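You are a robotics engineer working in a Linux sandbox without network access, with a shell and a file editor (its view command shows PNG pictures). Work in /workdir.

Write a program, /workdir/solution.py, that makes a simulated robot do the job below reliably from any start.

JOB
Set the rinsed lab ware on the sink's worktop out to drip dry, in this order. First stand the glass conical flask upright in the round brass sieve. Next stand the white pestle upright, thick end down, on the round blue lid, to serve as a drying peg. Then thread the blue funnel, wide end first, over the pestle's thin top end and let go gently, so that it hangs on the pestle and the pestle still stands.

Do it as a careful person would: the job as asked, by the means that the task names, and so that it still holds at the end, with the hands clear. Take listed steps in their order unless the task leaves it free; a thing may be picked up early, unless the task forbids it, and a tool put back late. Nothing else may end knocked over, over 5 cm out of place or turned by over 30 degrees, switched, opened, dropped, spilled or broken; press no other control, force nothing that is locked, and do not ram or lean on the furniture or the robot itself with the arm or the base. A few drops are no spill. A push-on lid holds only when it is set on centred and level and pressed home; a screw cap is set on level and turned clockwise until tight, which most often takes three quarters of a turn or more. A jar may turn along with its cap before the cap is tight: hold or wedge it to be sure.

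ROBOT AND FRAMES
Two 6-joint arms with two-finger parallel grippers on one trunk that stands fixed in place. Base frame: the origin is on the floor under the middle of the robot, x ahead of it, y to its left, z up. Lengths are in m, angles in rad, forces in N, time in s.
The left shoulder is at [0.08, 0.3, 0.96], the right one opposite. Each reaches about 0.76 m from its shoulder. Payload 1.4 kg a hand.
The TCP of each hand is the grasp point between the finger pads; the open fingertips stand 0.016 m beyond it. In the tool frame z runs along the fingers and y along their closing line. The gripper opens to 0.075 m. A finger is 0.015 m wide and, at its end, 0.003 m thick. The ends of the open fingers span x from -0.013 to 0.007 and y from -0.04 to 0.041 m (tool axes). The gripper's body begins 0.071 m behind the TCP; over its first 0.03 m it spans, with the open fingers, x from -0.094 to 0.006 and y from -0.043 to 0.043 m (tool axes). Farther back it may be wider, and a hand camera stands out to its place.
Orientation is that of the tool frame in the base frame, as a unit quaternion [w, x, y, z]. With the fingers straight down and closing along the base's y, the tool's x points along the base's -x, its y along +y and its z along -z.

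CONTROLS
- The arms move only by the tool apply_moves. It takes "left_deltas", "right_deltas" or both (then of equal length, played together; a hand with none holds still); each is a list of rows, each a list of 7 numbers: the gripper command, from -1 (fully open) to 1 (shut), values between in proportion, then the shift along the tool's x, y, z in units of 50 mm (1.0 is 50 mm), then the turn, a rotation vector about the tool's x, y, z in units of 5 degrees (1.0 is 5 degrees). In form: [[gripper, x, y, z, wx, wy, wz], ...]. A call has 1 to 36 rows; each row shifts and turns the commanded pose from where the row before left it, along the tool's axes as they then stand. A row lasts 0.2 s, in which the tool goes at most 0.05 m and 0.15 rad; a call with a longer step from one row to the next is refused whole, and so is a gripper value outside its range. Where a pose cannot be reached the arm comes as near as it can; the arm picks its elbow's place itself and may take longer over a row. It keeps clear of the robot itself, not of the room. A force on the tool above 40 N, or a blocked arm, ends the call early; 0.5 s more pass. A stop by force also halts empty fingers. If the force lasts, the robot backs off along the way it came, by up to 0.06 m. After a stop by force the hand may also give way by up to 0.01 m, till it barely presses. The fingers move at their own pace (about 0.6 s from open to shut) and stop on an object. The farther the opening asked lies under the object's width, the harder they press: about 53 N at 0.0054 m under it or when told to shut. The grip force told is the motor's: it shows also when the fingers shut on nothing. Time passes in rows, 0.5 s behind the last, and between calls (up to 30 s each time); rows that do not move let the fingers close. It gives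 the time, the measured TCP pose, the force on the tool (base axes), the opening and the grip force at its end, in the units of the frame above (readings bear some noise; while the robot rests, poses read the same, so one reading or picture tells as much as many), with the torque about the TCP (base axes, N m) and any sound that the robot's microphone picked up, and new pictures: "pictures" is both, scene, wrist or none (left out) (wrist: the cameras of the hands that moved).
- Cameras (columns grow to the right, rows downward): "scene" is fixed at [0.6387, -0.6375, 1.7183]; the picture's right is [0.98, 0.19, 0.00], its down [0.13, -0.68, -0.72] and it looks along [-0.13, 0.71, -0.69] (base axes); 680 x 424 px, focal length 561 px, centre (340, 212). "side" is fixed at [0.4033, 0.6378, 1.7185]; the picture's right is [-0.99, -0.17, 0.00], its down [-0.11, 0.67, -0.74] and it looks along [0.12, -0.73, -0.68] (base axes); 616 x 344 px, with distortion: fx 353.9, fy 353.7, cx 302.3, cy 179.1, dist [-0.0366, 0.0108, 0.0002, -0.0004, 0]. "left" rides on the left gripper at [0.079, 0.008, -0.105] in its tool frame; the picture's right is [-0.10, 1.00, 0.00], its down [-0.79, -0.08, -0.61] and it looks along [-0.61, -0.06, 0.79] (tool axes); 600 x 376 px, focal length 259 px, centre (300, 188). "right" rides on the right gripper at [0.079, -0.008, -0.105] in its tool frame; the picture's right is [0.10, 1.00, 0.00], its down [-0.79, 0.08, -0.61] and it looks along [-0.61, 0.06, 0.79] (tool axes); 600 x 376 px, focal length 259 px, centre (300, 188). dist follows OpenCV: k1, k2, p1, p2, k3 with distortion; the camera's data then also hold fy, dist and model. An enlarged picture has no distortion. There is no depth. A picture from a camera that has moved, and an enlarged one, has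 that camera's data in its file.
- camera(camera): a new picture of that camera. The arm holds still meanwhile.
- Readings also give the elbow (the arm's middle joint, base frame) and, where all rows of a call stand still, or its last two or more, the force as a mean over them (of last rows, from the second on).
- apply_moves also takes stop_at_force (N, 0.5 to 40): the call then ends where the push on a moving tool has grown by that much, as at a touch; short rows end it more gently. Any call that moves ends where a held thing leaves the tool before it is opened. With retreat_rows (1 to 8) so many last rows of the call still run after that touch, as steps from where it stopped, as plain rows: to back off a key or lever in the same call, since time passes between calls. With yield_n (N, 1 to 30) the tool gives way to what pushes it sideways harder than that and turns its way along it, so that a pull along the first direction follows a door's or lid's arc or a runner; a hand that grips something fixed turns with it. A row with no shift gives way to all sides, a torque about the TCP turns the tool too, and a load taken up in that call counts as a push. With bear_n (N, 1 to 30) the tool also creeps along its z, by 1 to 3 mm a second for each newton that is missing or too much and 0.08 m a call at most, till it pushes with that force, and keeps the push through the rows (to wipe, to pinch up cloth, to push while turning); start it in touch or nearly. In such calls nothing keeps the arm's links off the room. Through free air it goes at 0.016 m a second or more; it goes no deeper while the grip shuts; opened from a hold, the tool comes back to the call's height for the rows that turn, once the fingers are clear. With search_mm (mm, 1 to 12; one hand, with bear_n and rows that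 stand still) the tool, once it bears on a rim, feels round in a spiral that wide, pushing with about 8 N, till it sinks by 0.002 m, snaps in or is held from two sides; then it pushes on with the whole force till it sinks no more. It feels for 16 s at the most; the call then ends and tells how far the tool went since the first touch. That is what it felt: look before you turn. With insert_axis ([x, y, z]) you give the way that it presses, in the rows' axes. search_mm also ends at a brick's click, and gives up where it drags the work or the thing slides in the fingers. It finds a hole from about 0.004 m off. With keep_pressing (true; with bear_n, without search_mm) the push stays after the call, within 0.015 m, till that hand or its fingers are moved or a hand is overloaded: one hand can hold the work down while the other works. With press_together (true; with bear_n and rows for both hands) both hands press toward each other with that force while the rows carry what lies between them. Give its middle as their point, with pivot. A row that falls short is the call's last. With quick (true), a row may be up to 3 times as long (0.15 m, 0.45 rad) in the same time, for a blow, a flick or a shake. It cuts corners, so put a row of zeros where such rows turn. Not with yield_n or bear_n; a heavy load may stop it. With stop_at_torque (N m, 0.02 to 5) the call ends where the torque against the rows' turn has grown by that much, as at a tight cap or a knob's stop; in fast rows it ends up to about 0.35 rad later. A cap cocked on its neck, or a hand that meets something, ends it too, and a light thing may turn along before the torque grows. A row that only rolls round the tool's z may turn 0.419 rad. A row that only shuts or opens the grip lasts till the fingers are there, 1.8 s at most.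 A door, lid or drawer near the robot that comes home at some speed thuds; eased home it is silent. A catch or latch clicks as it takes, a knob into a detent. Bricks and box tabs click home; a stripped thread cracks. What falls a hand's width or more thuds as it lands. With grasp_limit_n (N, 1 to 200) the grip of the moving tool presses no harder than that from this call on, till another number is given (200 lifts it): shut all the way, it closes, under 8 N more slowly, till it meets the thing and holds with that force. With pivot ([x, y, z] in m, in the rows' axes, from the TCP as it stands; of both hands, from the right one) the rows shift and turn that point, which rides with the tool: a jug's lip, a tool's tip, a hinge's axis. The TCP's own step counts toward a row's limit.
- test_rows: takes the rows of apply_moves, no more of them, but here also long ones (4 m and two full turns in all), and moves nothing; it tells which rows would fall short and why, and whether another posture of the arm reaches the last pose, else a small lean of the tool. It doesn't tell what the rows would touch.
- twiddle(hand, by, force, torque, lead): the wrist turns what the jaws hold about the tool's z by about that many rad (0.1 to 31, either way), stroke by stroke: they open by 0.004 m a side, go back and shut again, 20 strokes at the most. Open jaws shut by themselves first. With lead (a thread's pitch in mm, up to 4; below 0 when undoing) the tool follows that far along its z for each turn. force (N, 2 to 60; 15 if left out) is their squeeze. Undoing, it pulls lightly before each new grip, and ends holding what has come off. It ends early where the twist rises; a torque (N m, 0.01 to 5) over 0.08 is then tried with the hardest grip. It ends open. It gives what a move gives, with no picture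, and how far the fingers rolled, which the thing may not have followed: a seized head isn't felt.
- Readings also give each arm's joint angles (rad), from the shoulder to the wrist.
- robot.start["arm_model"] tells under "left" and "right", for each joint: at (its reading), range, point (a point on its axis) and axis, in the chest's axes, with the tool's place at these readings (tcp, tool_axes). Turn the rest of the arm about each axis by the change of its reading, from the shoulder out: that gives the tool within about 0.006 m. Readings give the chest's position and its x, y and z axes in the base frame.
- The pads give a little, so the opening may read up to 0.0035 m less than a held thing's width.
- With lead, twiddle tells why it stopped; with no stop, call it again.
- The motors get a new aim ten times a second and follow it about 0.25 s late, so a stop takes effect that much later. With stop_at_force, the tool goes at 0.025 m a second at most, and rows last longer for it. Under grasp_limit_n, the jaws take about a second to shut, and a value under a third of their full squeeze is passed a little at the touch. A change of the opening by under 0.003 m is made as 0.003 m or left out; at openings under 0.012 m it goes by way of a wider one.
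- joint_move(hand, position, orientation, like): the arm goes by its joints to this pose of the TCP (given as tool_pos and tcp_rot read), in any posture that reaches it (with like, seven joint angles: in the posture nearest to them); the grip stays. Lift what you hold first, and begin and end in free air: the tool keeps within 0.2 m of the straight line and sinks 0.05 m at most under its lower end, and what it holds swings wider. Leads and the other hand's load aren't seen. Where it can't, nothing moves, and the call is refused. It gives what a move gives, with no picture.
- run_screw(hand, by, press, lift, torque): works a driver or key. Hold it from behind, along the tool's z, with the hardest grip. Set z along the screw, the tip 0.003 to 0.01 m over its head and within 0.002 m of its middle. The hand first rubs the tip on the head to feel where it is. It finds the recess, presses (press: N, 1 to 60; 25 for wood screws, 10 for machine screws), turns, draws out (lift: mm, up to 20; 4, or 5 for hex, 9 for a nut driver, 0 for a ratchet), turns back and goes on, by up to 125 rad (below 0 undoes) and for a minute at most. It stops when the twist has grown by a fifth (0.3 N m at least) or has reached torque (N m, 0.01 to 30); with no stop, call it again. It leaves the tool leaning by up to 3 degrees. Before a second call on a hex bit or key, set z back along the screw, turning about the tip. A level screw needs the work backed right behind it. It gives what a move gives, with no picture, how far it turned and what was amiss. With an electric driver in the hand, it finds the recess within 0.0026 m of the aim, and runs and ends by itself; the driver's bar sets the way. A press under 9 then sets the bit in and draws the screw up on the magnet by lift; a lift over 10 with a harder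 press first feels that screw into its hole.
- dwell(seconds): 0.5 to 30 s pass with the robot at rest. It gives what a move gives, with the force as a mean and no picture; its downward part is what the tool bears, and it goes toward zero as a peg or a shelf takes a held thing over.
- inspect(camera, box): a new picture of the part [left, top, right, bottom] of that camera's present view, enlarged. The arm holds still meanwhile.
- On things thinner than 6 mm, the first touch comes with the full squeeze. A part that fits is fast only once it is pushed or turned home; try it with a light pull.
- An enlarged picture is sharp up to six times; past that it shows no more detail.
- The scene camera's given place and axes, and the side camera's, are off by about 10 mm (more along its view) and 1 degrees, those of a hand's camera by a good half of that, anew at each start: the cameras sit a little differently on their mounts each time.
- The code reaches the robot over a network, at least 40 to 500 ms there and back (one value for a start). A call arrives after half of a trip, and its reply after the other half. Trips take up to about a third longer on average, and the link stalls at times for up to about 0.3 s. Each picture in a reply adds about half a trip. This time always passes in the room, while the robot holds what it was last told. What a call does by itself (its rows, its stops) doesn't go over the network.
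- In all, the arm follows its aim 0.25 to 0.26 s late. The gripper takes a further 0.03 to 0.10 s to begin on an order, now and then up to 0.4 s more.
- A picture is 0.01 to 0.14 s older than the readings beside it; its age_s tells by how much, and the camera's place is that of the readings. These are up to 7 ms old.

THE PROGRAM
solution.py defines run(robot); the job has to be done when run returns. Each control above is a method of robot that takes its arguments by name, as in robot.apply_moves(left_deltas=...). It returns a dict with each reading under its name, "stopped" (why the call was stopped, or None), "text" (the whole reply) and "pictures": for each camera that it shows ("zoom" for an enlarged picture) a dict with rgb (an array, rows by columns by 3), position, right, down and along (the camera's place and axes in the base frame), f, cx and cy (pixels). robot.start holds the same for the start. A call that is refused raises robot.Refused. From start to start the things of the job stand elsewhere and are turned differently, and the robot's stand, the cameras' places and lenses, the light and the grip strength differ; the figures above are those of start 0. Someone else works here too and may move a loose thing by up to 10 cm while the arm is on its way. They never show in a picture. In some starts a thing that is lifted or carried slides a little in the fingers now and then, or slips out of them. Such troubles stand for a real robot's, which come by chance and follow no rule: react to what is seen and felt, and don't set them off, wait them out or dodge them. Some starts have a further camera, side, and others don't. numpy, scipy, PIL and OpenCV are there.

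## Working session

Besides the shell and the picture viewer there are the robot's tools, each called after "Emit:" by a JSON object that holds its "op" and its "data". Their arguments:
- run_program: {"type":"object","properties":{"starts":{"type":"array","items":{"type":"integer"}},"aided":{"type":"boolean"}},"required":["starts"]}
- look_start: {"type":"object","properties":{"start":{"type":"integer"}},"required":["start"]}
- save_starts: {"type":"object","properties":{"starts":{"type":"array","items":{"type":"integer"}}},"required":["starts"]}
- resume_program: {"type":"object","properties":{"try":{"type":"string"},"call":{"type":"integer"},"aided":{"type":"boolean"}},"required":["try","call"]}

Start 0 reads:
clock: 0.0
left_tool_pos: [0.3068, 0.3011, 0.8855]
left_tcp_rot: [0.004, 0.002, 1.0, 0.003]
left_force: [-0.1, 0.0, -0.5]
left_ft_torque: [0.0, -0.02, 0.03]
left_finger_gap: 0.075
left_grasp_force: 0.0
left_joint angles: [0.0, 0.136, 0.0, 2.063, 0.935, 1.576, -0.003]
left_elbow: [0.1159, 0.2999, 1.222]
right_tool_pos: [0.3066, -0.2983, 0.8845]
right_tcp_rot: [0.003, -0.003, 1.0, 0.004]
right_force: [0.0, 0.3, -0.7]
right_ft_torque: [-0.01, 0.02, -0.01]
right_finger_gap: 0.075
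right_grasp_force: 0.0
right_joint angles: [0.002, 0.138, 0.0, 2.065, 0.934, 1.562, -0.003]
right_elbow: [0.116, -0.3, 1.221]
chest position: [0.0, -0.0, 0.9601]
chest axes: [[1.0, 0.0, 0.0], [0.0, 1.0, 0.0], [0.0, 0.0, 1.0]]
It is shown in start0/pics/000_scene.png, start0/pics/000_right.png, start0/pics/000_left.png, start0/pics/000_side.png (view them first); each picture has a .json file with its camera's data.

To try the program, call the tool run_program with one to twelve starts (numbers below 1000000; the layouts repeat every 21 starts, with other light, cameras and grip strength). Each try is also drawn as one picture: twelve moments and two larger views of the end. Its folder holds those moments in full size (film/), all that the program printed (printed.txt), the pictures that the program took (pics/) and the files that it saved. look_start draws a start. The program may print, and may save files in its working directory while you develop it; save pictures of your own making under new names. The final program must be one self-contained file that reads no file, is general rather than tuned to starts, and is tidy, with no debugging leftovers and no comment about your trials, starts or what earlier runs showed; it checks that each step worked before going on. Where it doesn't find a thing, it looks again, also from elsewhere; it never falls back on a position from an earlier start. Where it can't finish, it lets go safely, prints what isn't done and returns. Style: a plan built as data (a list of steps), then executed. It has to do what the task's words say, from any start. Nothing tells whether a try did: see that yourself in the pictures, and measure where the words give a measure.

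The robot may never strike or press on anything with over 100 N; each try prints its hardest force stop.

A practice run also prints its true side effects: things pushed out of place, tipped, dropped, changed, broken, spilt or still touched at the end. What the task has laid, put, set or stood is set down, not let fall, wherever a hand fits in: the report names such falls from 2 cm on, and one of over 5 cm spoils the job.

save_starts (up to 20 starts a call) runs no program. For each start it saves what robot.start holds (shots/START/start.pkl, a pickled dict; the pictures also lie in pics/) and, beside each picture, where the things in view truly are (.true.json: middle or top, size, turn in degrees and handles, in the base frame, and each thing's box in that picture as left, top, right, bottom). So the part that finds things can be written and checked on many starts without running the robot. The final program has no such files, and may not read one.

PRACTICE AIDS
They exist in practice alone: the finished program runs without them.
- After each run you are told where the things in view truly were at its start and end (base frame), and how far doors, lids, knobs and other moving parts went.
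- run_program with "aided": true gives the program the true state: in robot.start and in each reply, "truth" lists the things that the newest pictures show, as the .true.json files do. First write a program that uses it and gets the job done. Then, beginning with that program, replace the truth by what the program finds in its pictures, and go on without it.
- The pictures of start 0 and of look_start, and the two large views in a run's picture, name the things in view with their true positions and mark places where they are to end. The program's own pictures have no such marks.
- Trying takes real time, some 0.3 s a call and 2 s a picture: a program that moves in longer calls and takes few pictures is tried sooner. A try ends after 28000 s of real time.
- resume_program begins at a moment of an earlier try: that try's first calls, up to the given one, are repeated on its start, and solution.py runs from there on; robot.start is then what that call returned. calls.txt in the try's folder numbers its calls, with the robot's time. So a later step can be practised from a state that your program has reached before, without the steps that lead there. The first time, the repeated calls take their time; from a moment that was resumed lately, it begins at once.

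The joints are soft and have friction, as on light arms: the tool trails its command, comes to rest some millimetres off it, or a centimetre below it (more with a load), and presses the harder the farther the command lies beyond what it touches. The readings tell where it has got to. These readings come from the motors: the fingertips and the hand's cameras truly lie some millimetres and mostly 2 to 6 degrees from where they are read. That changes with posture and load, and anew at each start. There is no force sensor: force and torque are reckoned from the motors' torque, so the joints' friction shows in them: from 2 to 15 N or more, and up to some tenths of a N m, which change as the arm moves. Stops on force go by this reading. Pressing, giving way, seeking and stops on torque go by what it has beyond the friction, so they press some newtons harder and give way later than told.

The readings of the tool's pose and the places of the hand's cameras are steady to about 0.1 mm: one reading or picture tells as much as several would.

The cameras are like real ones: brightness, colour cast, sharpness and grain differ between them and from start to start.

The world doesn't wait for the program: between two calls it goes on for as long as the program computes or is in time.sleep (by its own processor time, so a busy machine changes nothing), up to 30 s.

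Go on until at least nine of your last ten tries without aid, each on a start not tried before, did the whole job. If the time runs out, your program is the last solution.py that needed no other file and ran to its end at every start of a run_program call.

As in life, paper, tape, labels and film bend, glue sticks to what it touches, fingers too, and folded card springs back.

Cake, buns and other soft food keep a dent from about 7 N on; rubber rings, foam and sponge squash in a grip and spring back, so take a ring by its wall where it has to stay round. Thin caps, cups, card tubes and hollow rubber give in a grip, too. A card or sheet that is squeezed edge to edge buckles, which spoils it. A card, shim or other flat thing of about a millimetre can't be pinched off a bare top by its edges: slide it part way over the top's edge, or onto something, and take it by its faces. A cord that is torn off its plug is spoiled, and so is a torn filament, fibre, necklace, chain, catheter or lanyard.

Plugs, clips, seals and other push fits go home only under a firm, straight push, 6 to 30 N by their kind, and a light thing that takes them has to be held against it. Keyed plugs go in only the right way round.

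```bash
cd /workdir; ls -laR . | head -50; cat start0/pics/*.json; nproc; free -g; python3 -c "import numpy, scipy, cv2, PIL; print(numpy.__version__, scipy.__version__, cv2.__version__, PIL.__version__)"; python3 --version; pip list 2>/dev/null
```

```text
.:
total 16
drwxr-xr-x  4 agent agent 4096 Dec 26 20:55 .
drwxr-xr-x 22 root  root  4096 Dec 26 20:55 ..
drwxr-xr-x  2 agent agent 4096 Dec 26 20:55 pics
drwxr-xr-x  3 agent agent 4096 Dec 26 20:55 start0

./pics:
total 8
drwxr-xr-x 2 agent agent 4096 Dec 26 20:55 .
drwxr-xr-x 4 agent agent 4096 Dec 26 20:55 ..

./start0:
total 12
drwxr-xr-x 3 agent agent 4096 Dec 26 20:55 .
drwxr-xr-x 4 agent agent 4096 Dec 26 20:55 ..
drwxr-xr-x 2 agent agent 4096 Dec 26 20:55 pics

./start0/pics:
total 1280
drwxr-xr-x 2 agent agent   4096 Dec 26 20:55 .
drwxr-xr-x 3 agent agent   4096 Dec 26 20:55 ..
-rw-r--r-- 1 agent agent    198 Jan  1  1970 000_left.json
-rw-r--r-- 1 agent agent 234475 Jan  1  1970 000_left.png
-rw-r--r-- 1 agent agent    198 Jan  1  1970 000_right.json
-rw-r--r-- 1 agent agent 291805 Jan  1  1970 000_right.png
-rw-r--r-- 1 agent agent    197 Jan  1  1970 000_scene.json
-rw-r--r-- 1 agent agent 454255 Jan  1  1970 000_scene.png
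-rw-r--r-- 1 agent agent    277 Jan  1  1970 000_side.json
-rw-r--r-- 1 agent agent 295565 Jan  1  1970 000_side.png
{"position": [0.2274, 0.307, 0.9897], "right": [0.1012, 0.9948, 0.0065], "down": [0.7829, -0.0836, 0.6165], "along": [0.6139, -0.0574, -0.7872], "f": 258.7, "cx": 300.0, "cy": 188.0, "age_s": 0.036}{"position": [0.2264, -0.3079, 0.9886], "right": [-0.1035, 0.9946, 0.0073], "down": [0.7835, 0.077, 0.6165], "along": [0.6127, 0.0695, -0.7873], "f": 258.7, "cx": 300.0, "cy": 188.0, "age_s": 0.034}{"position": [0.6387, -0.6375, 1.7183], "right": [0.9826, 0.186, 0.0], "down": [0.1281, -0.6768, -0.7249], "along": [-0.1348, 0.7123, -0.6888], "f": 560.8, "cx": 340.0, "cy": 212.0, "age_s": 0.033}{"position": [0.4033, 0.6378, 1.7185], "right": [-0.9859, -0.1671, 0.0], "down": [-0.1131, 0.6676, -0.7359], "along": [0.123, -0.7255, -0.6771], "f": 353.9, "cx": 302.3, "cy": 179.1, "fy": 353.7, "dist": [-0.0366, 0.0108, 0.0002, -0.0004, 0], "model": "radial", "age_s": 0.031}2
               total        used        free      shared  buff/cache   available
Mem:               3           0           3           0           0           3
Swap:              0           0           0
2.3.5 1.16.1 4.12.0 12.3.0
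Python 3.13.15
```

View /workdir/start0/pics/000_scene.png

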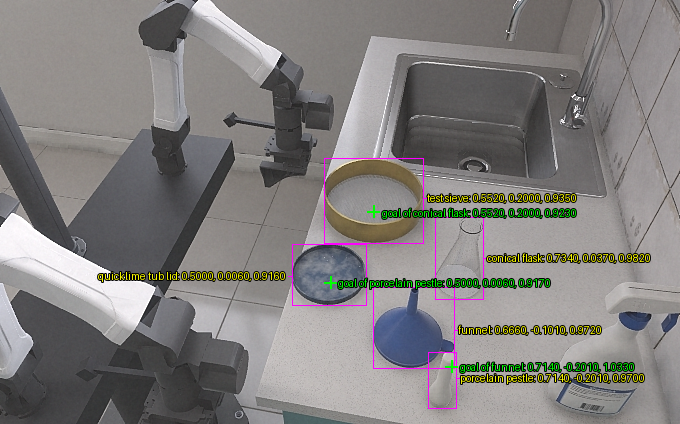

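View /workdir/start0/pics/000_right.png

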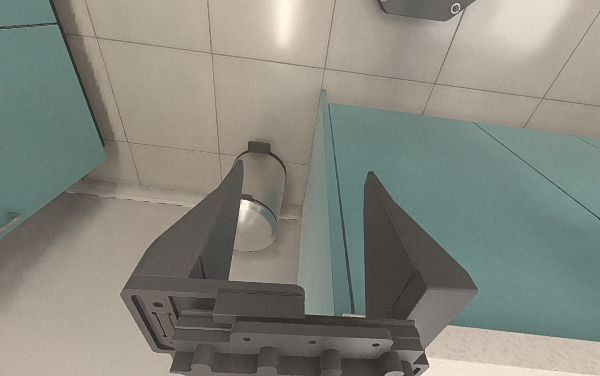

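View /workdir/start0/pics/000_left.png

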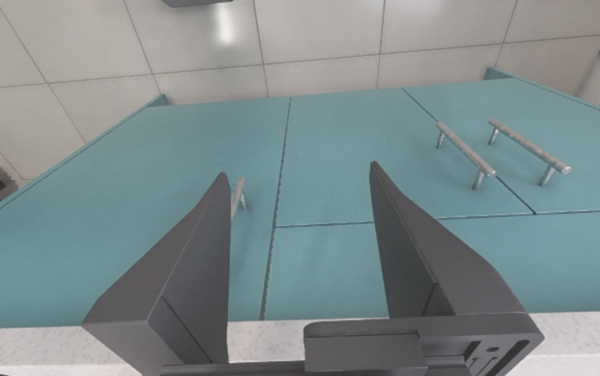

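View /workdir/start0/pics/000_side.png

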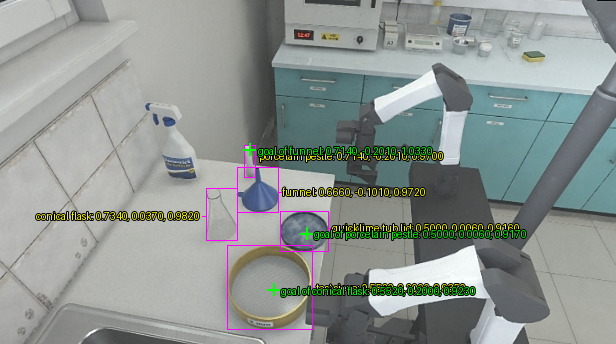

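Emit:
{"op": "save_starts", "data": {"starts": [0,1,2,3,4,5,6,7,8,9,10,11,12,13,14,15,16,17,18,19]}}

```text
shots/0: start.pkl, pics/000_scene.true.json, pics/000_right.true.json, pics/000_left.true.json, pics/000_side.true.json
shots/1: start.pkl, pics/000_scene.true.json, pics/000_right.true.json, pics/000_left.true.json, pics/000_side.true.json
shots/2: start.pkl, pics/000_scene.true.json, pics/000_right.true.json, pics/000_left.true.json, pics/000_side.true.json
shots/3: start.pkl, pics/000_scene.true.json, pics/000_right.true.json, pics/000_left.true.json, pics/000_side.true.json
shots/4: start.pkl, pics/000_scene.true.json, pics/000_right.true.json, pics/000_left.true.json, pics/000_side.true.json
shots/5: start.pkl, pics/000_scene.true.json, pics/000_right.true.json, pics/000_left.true.json, pics/000_side.true.json
shots/6: start.pkl, pics/000_scene.true.json, pics/000_right.true.json, pics/000_left.true.json, pics/000_side.true.json
shots/7: start.pkl, pics/000_scene.true.json, pics/000_right.true.json, pics/000_left.true.json, pics/000_side.true.json
shots/8: start.pkl, pics/000_scene.true.json, pics/000_right.true.json, pics/000_left.true.json, pics/000_side.true.json
shots/9: start.pkl, pics/000_scene.true.json, pics/000_right.true.json, pics/000_left.true.json, pics/000_side.true.json
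shots/10: start.pkl, pics/000_scene.true.json, pics/000_right.true.json, pics/000_left.true.json, pics/000_side.true.json
shots/11: start.pkl, pics/000_scene.true.json, pics/000_right.true.json, pics/000_left.true.json, pics/000_side.true.json
shots/12: start.pkl, pics/000_scene.true.json, pics/000_right.true.json, pics/000_left.true.json, pics/000_side.true.json
shots/13: start.pkl, pics/000_scene.true.json, pics/000_right.true.json, pics/000_left.true.json, pics/000_side.true.json
shots/14: start.pkl, pics/000_scene.true.json, pics/000_right.true.json, pics/000_left.true.json, pics/000_side.true.json
shots/15: start.pkl, pics/000_scene.true.json, pics/000_right.true.json, pics/000_left.true.json, pics/000_side.true.json
shots/16: start.pkl, pics/000_scene.true.json, pics/000_right.true.json, pics/000_left.true.json, pics/000_side.true.json
shots/17: start.pkl, pics/000_scene.true.json, pics/000_right.true.json, pics/000_left.true.json, pics/000_side.true.json
shots/18: start.pkl, pics/000_scene.true.json, pics/000_right.true.json, pics/000_left.true.json, pics/000_side.true.json
shots/19: start.pkl, pics/000_scene.true.json, pics/000_right.true.json, pics/000_left.true.json, pics/000_side.true.json
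```

Emit:
{"op": "look_start", "data": {"start": 1}}

```text
clock: 0.0
left_tool_pos: [0.3063, 0.302, 0.8857]
left_tcp_rot: [0.002, 0.003, 1.0, 0.005]
left_force: [-1.1, -0.1, -1.0]
left_ft_torque: [0.02, 0.03, 0.01]
left_finger_gap: 0.075
left_grasp_force: 0.0
left_joint angles: [0.0, 0.136, 0.0, 2.061, 0.939, 1.581, -0.005]
left_elbow: [0.1159, 0.3001, 1.2222]
right_tool_pos: [0.3067, -0.2988, 0.8846]
right_tcp_rot: [0.003, -0.002, 1.0, 0.003]
right_force: [-0.5, 0.2, 0.7]
right_ft_torque: [-0.02, 0.02, 0.02]
right_finger_gap: 0.075
right_grasp_force: 0.1
right_joint angles: [0.0, 0.138, 0.0, 2.065, 0.934, 1.564, -0.003]
right_elbow: [0.116, -0.3, 1.2209]
chest position: [0.0, -0.0, 0.96]
chest axes: [[1.0, 0.0, 0.0], [0.0, 1.0, 0.0], [0.0, 0.0, 1.0]]
pictures: runs/002_start1/pics/000_scene.png, runs/002_start1/pics/000_right.png, runs/002_start1/pics/000_left.png, runs/002_start1/pics/000_side.png
```

```bash
cd /workdir; ls shots/0 shots/0/pics; cat shots/0/pics/000_scene.true.json; echo; python3 -c "
import pickle
d=pickle.load(open('shots/0/start.pkl','rb'))
for k,v in d.items():
    if k=='pictures':
        for c,p in v.items(): print(c,{a:(b if a!='rgb' else b.shape) for a,b in p.items()})
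    else: print(k,repr(v))
"
```

```text
shots/0:
pics
start.pkl

shots/0/pics:
000_left.json
000_left.png
000_left.true.json
000_right.json
000_right.png
000_right.true.json
000_scene.json
000_scene.png
000_scene.true.json
000_side.json
000_side.png
000_side.true.json
{"time_s": 0.0, "things": [{"name": "conical flask", "centre": [0.734, 0.037, 0.982], "size": [0.084, 0.084, 0.145], "yaw": 56.0, "tilt": 0, "foot_top_z": [0.91, 1.055], "box": [435, 217, 483, 299]}, {"name": "test sieve", "centre": [0.552, 0.2, 0.935], "size": [0.2, 0.2, 0.05], "yaw": -180.0, "tilt": 0, "foot_top_z": [0.91, 0.96], "box": [324, 158, 423, 243]}, {"name": "porcelain pestle", "centre": [0.714, -0.201, 0.97], "size": [0.036, 0.036, 0.12], "yaw": -6.0, "tilt": 0, "foot_top_z": [0.91, 1.03], "box": [428, 352, 456, 408]}, {"name": "quicklime tub lid", "centre": [0.5, 0.006, 0.916], "size": [0.135, 0.135, 0.012], "yaw": 175.0, "tilt": 0, "foot_top_z": [0.91, 0.922], "box": [292, 244, 366, 305]}, {"name": "funnel", "centre": [0.666, -0.101, 0.972], "size": [0.135, 0.115, 0.125], "yaw": -5.0, "tilt": 0, "foot_top_z": [0.91, 1.035], "box": [373, 287, 454, 368]}]}
stopped None
text 'clock: 0.0\nleft_tool_pos: [0.3068, 0.3011, 0.8855]\nleft_tcp_rot: [0.004, 0.002, 1.0, 0.003]\nleft_force: [-0.1, 0.0, -0.5]\nleft_ft_torque: [0.0, -0.02, 0.03]\nleft_finger_gap: 0.075\nleft_grasp_force: 0.0\nleft_joint angles: [0.0, 0.136, 0.0, 2.063, 0.935, 1.576, -0.003]\nleft_elbow: [0.1159, 0.2999, 1.222]\nright_tool_pos: [0.3066, -0.2983, 0.8845]\nright_tcp_rot: [0.003, -0.003, 1.0, 0.004]\nright_force: [0.0, 0.3, -0.7]\nright_ft_torque: [-0.01, 0.02, -0.01]\nright_finger_gap: 0.075\nright_grasp_force: 0.0\nright_joint angles: [0.002, 0.138, 0.0, 2.065, 0.934, 1.562, -0.003]\nright_elbow: [0.116, -0.3, 1.221]\nchest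 position: [0.0, -0.0, 0.9601]\nchest axes: [[1.0, 0.0, 0.0], [0.0, 1.0, 0.0], [0.0, 0.0, 1.0]]'
clock 0.0
left_tool_pos [0.3068, 0.3011, 0.8855]
left_tcp_rot [0.004, 0.002, 1.0, 0.003]
left_force [-0.1, 0.0, -0.5]
left_ft_torque [0.0, -0.02, 0.03]
left_finger_gap 0.075
left_grasp_force 0.0
left_joint angles [0.0, 0.136, 0.0, 2.063, 0.935, 1.576, -0.003]
left_elbow [0.1159, 0.2999, 1.222]
right_tool_pos [0.3066, -0.2983, 0.8845]
right_tcp_rot [0.003, -0.003, 1.0, 0.004]
right_force [0.0, 0.3, -0.7]
right_ft_torque [-0.01, 0.02, -0.01]
right_finger_gap 0.075
right_grasp_force 0.0
right_joint angles [0.002, 0.138, 0.0, 2.065, 0.934, 1.562, -0.003]
right_elbow [0.116, -0.3, 1.221]
chest position [0.0, -0.0, 0.9601]
chest axes [[1.0, 0.0, 0.0], [0.0, 1.0, 0.0], [0.0, 0.0, 1.0]]
scene {'position': array([ 0.6387, -0.6375,  1.7183]), 'right': array([0.9826, 0.186 , 0.    ]), 'down': array([ 0.1281, -0.6768, -0.7249]), 'along': array([-0.1348,  0.7123, -0.6888]), 'f': 560.8, 'cx': 340.0, 'cy': 212.0, 'age_s': 0.033, 'rgb': (424, 680, 3)}
right {'position': array([ 0.2264, -0.3079,  0.9886]), 'right': array([-0.1035,  0.9946,  0.0073]), 'down': array([0.7835, 0.077 , 0.6165]), 'along': array([ 0.6127,  0.0695, -0.7873]), 'f': 258.7, 'cx': 300.0, 'cy': 188.0, 'age_s': 0.034, 'rgb': (376, 600, 3)}
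left {'position': array([0.2274, 0.307 , 0.9897]), 'right': array([0.1012, 0.9948, 0.0065]), 'down': array([ 0.7829, -0.0836,  0.6165]), 'along': array([ 0.6139, -0.0574, -0.7872]), 'f': 258.7, 'cx': 300.0, 'cy': 188.0, 'age_s': 0.036, 'rgb': (376, 600, 3)}
side {'position': array([0.4033, 0.6378, 1.7185]), 'right': array([-0.9859, -0.1671,  0.    ]), 'down': array([-0.1131,  0.6676, -0.7359]), 'along': array([ 0.123 , -0.7255, -0.6771]), 'f': 353.9, 'cx': 302.3, 'cy': 179.1, 'fy': 353.7, 'dist': array([-0.0366,  0.0108,  0.0002, -0.0004,  0.    ]), 'model': 'radial', 'age_s': 0.031, 'rgb': (344, 616, 3)}
arm_model {'left': {'at': [-0.00017, 0.13631, 0.0, 2.06315, 0.93567, 1.57656, -0.00419], 'range': [[-2.58309, 3.01942], [-1.53589, 2.05949], [0.0, 0.0], [0.03491, 3.05433], [-1.53589, 1.53589], [0.03491, 3.10669], [-2.05949, 2.05949]], 'point': [[0.06, 0.3, -0.0409], [0.08, 0.3, 0.0], [0.08, 0.3, 0.0], [0.1159, 0.3, 0.2616], [0.3493, 0.3, 0.166], [0.3893, 0.3001, 0.0923], [0.35, 0.3003, 0.0567]], 'axis': [[0.0, 0.0, -1.0], [-0.0002, 1.0, 0.0], [0.0, 0.0, 0.0], [-0.0002, 1.0, 0.0], [-0.0002, 1.0, 0.0], [1.0, 0.0002, 0.0065], [-0.0065, -0.0058, 1.0]], 'slides': [False, False, False, False, False, False, False], 'tcp': [0.3069, 0.3012, -0.0746], 'tool_axes': [[-1.0, 0.004, -0.0065], [0.004, 1.0, 0.0059], [0.0065, 0.0058, -1.0]]}, 'right': {'at': [0.00175, 0.13823, 0.0, 2.06507, 0.93305, 1.56277, -0.00419], 'range': [[-2.58309, 3.01942], [-1.53589, 2.05949], [0.0, 0.0], [0.03491, 3.05433], [-1.53589, 1.53589], [0.03491, 3.10669], [-2.05949, 2.05949]], 'point': [[0.06, -0.3, -0.0409], [0.08, -0.2999, 0.0], [0.08, -0.2999, 0.0], [0.1164, -0.2999, 0.2615], [0.3494, -0.2995, 0.165], [0.3893, -0.2994, 0.0912], [0.35, -0.2992, 0.0557]], 'axis': [[0.0, 0.0, 1.0], [-0.0017, 1.0, 0.0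], [0.0, 0.0, 0.0], [-0.0017, 1.0, 0.0], [-0.0017, 1.0, 0.0], [-1.0, -0.0017, -0.0052], [0.0052, 0.008, -1.0]], 'slides': [False, False, False, False, False, False, False], 'tcp': [0.3067, -0.2984, -0.0755], 'tool_axes': [[-1.0, -0.006, -0.0053], [-0.006, 1.0, 0.0079], [0.0052, 0.008, -1.0]]}}
```

Emit:
{"op": "save_starts", "data": {"starts": [20,21,22,23,24,25,26,27,28,29,30,31,32,33,34,35,36,37,38,39]}}

```text
shots/20: start.pkl, pics/000_scene.true.json, pics/000_right.true.json, pics/000_left.true.json, pics/000_side.true.json
shots/21: start.pkl, pics/000_scene.true.json, pics/000_right.true.json, pics/000_left.true.json, pics/000_side.true.json
shots/22: start.pkl, pics/000_scene.true.json, pics/000_right.true.json, pics/000_left.true.json, pics/000_side.true.json
shots/23: start.pkl, pics/000_scene.true.json, pics/000_right.true.json, pics/000_left.true.json, pics/000_side.true.json
shots/24: start.pkl, pics/000_scene.true.json, pics/000_right.true.json, pics/000_left.true.json, pics/000_side.true.json
shots/25: start.pkl, pics/000_scene.true.json, pics/000_right.true.json, pics/000_left.true.json, pics/000_side.true.json
shots/26: start.pkl, pics/000_scene.true.json, pics/000_right.true.json, pics/000_left.true.json, pics/000_side.true.json
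shots/27: start.pkl, pics/000_scene.true.json, pics/000_right.true.json, pics/000_left.true.json, pics/000_side.true.json
shots/28: start.pkl, pics/000_scene.true.json, pics/000_right.true.json, pics/000_left.true.json, pics/000_side.true.json
shots/29: start.pkl, pics/000_scene.true.json, pics/000_right.true.json, pics/000_left.true.json, pics/000_side.true.json
shots/30: start.pkl, pics/000_scene.true.json, pics/000_right.true.json, pics/000_left.true.json, pics/000_side.true.json
shots/31: start.pkl, pics/000_scene.true.json, pics/000_right.true.json, pics/000_left.true.json, pics/000_side.true.json
shots/32: start.pkl, pics/000_scene.true.json, pics/000_right.true.json, pics/000_left.true.json, pics/000_side.true.json
shots/33: start.pkl, pics/000_scene.true.json, pics/000_right.true.json, pics/000_left.true.json, pics/000_side.true.json
shots/34: start.pkl, pics/000_scene.true.json, pics/000_right.true.json, pics/000_left.true.json, pics/000_side.true.json
shots/35: start.pkl, pics/000_scene.true.json, pics/000_right.true.json, pics/000_left.true.json, pics/000_side.true.json
shots/36: start.pkl, pics/000_scene.true.json, pics/000_right.true.json, pics/000_left.true.json, pics/000_side.true.json
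shots/37: start.pkl, pics/000_scene.true.json, pics/000_right.true.json, pics/000_left.true.json, pics/000_side.true.json
shots/38: start.pkl, pics/000_scene.true.json, pics/000_right.true.json, pics/000_left.true.json, pics/000_side.true.json
shots/39: start.pkl, pics/000_scene.true.json, pics/000_right.true.json, pics/000_left.true.json, pics/000_side.true.json
```

```bash
cd /workdir; cat > /tmp/summ.py <<'E'
import pickle, json, numpy as np
from PIL import Image, ImageDraw
ims=[]
for s in range(40):
    d=pickle.load(open(f'shots/{s}/start.pkl','rb'))
    t=json.load(open(f'shots/{s}/pics/000_scene.true.json'))['things']
    P=d['pictures'] if 'pictures' in d else d
    sc=P['scene']
    print(s,[k for k in d if k in('scene','side','pictures')], sc['rgb'].shape, sc['position'],sc['along'], sc['f'], sc.get('dist'), d['left_tool_pos'], d['chest position'])
    for x in t: print('    ',x['name'],x['centre'],x['size'],x['yaw'],x['tilt'],x['foot_top_z'])
    ims.append(Image.fromarray(sc['rgb']))
for k in range(0,24,6):
    W=Image.new('RGB',(680*2,424*3))
    for i in range(6):
        im=ims[k+i].copy(); ImageDraw.Draw(im).text((5,5),str(k+i),fill=(255,0,0))
        W.paste(im,((i%2)*680,(i//2)*424))
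    W.save(f'/tmp/m{k}.png')
E
python3 /tmp/summ.py | head -150
```

```text
0 ['pictures'] (424, 680, 3) [ 0.6387 -0.6375  1.7183] [-0.1348  0.7123 -0.6888] 560.8 None [0.3068, 0.3011, 0.8855] [0.0, -0.0, 0.9601]
     conical flask [0.734, 0.037, 0.982] [0.084, 0.084, 0.145] 56.0 0 [0.91, 1.055]
     test sieve [0.552, 0.2, 0.935] [0.2, 0.2, 0.05] -180.0 0 [0.91, 0.96]
     porcelain pestle [0.714, -0.201, 0.97] [0.036, 0.036, 0.12] -6.0 0 [0.91, 1.03]
     quicklime tub lid [0.5, 0.006, 0.916] [0.135, 0.135, 0.012] 175.0 0 [0.91, 0.922]
     funnel [0.666, -0.101, 0.972] [0.135, 0.115, 0.125] -5.0 0 [0.91, 1.035]
1 ['pictures'] (424, 680, 3) [0.1536 0.6687 1.6215] [ 0.4277 -0.6539 -0.6241] 398.0 None [0.3063, 0.302, 0.8857] [0.0, -0.0, 0.96]
     conical flask [0.773, 0.002, 0.982] [0.084, 0.084, 0.145] -46.0 0 [0.91, 1.055]
     test sieve [0.628, 0.234, 0.937] [0.2, 0.2, 0.05] -96.0 1 [0.91, 0.963]
     porcelain pestle [0.636, -0.119, 0.97] [0.036, 0.036, 0.12] 56.0 0 [0.91, 1.03]
     quicklime tub lid [0.515, 0.021, 0.916] [0.135, 0.135, 0.012] 174.0 0 [0.91, 0.922]
     funnel [0.508, -0.172, 0.972] [0.135, 0.115, 0.125] -73.0 0 [0.91, 1.035]
2 ['pictures'] (424, 680, 3) [1.0592 0.6378 1.7429] [-0.487  -0.5199 -0.7018] 405.7 None [0.3047, 0.301, 0.8845] [-0.0, -0.0001, 0.9601]
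     conical flask [0.742, 0.029, 0.982] [0.084, 0.084, 0.145] -90.0 0 [0.91, 1.055]
     test sieve [0.697, 0.371, 0.935] [0.2, 0.2, 0.05] 61.0 0 [0.91, 0.96]
     porcelain pestle [0.474, 0.012, 0.97] [0.036, 0.036, 0.12] -159.0 0 [0.91, 1.03]
     quicklime tub lid [0.544, 0.219, 0.916] [0.135, 0.135, 0.012] 135.0 0 [0.91, 0.922]
     funnel [0.4, 0.132, 0.972] [0.135, 0.115, 0.125] 144.0 0 [0.91, 1.035]
     lime remover bottle [0.686, -0.177, 1.045] [0.111, 0.058, 0.27] 135.0 0 [0.91, 1.18]Traceback (most recent call last):
  File "/tmp/summ.py", line 10, in <module>
    for x in t: print('    ',x['name'],x['centre'],x['size'],x['yaw'],x['tilt'],x['foot_top_z'])
                                                   ~^^^^^^^^
KeyError: 'size'
```

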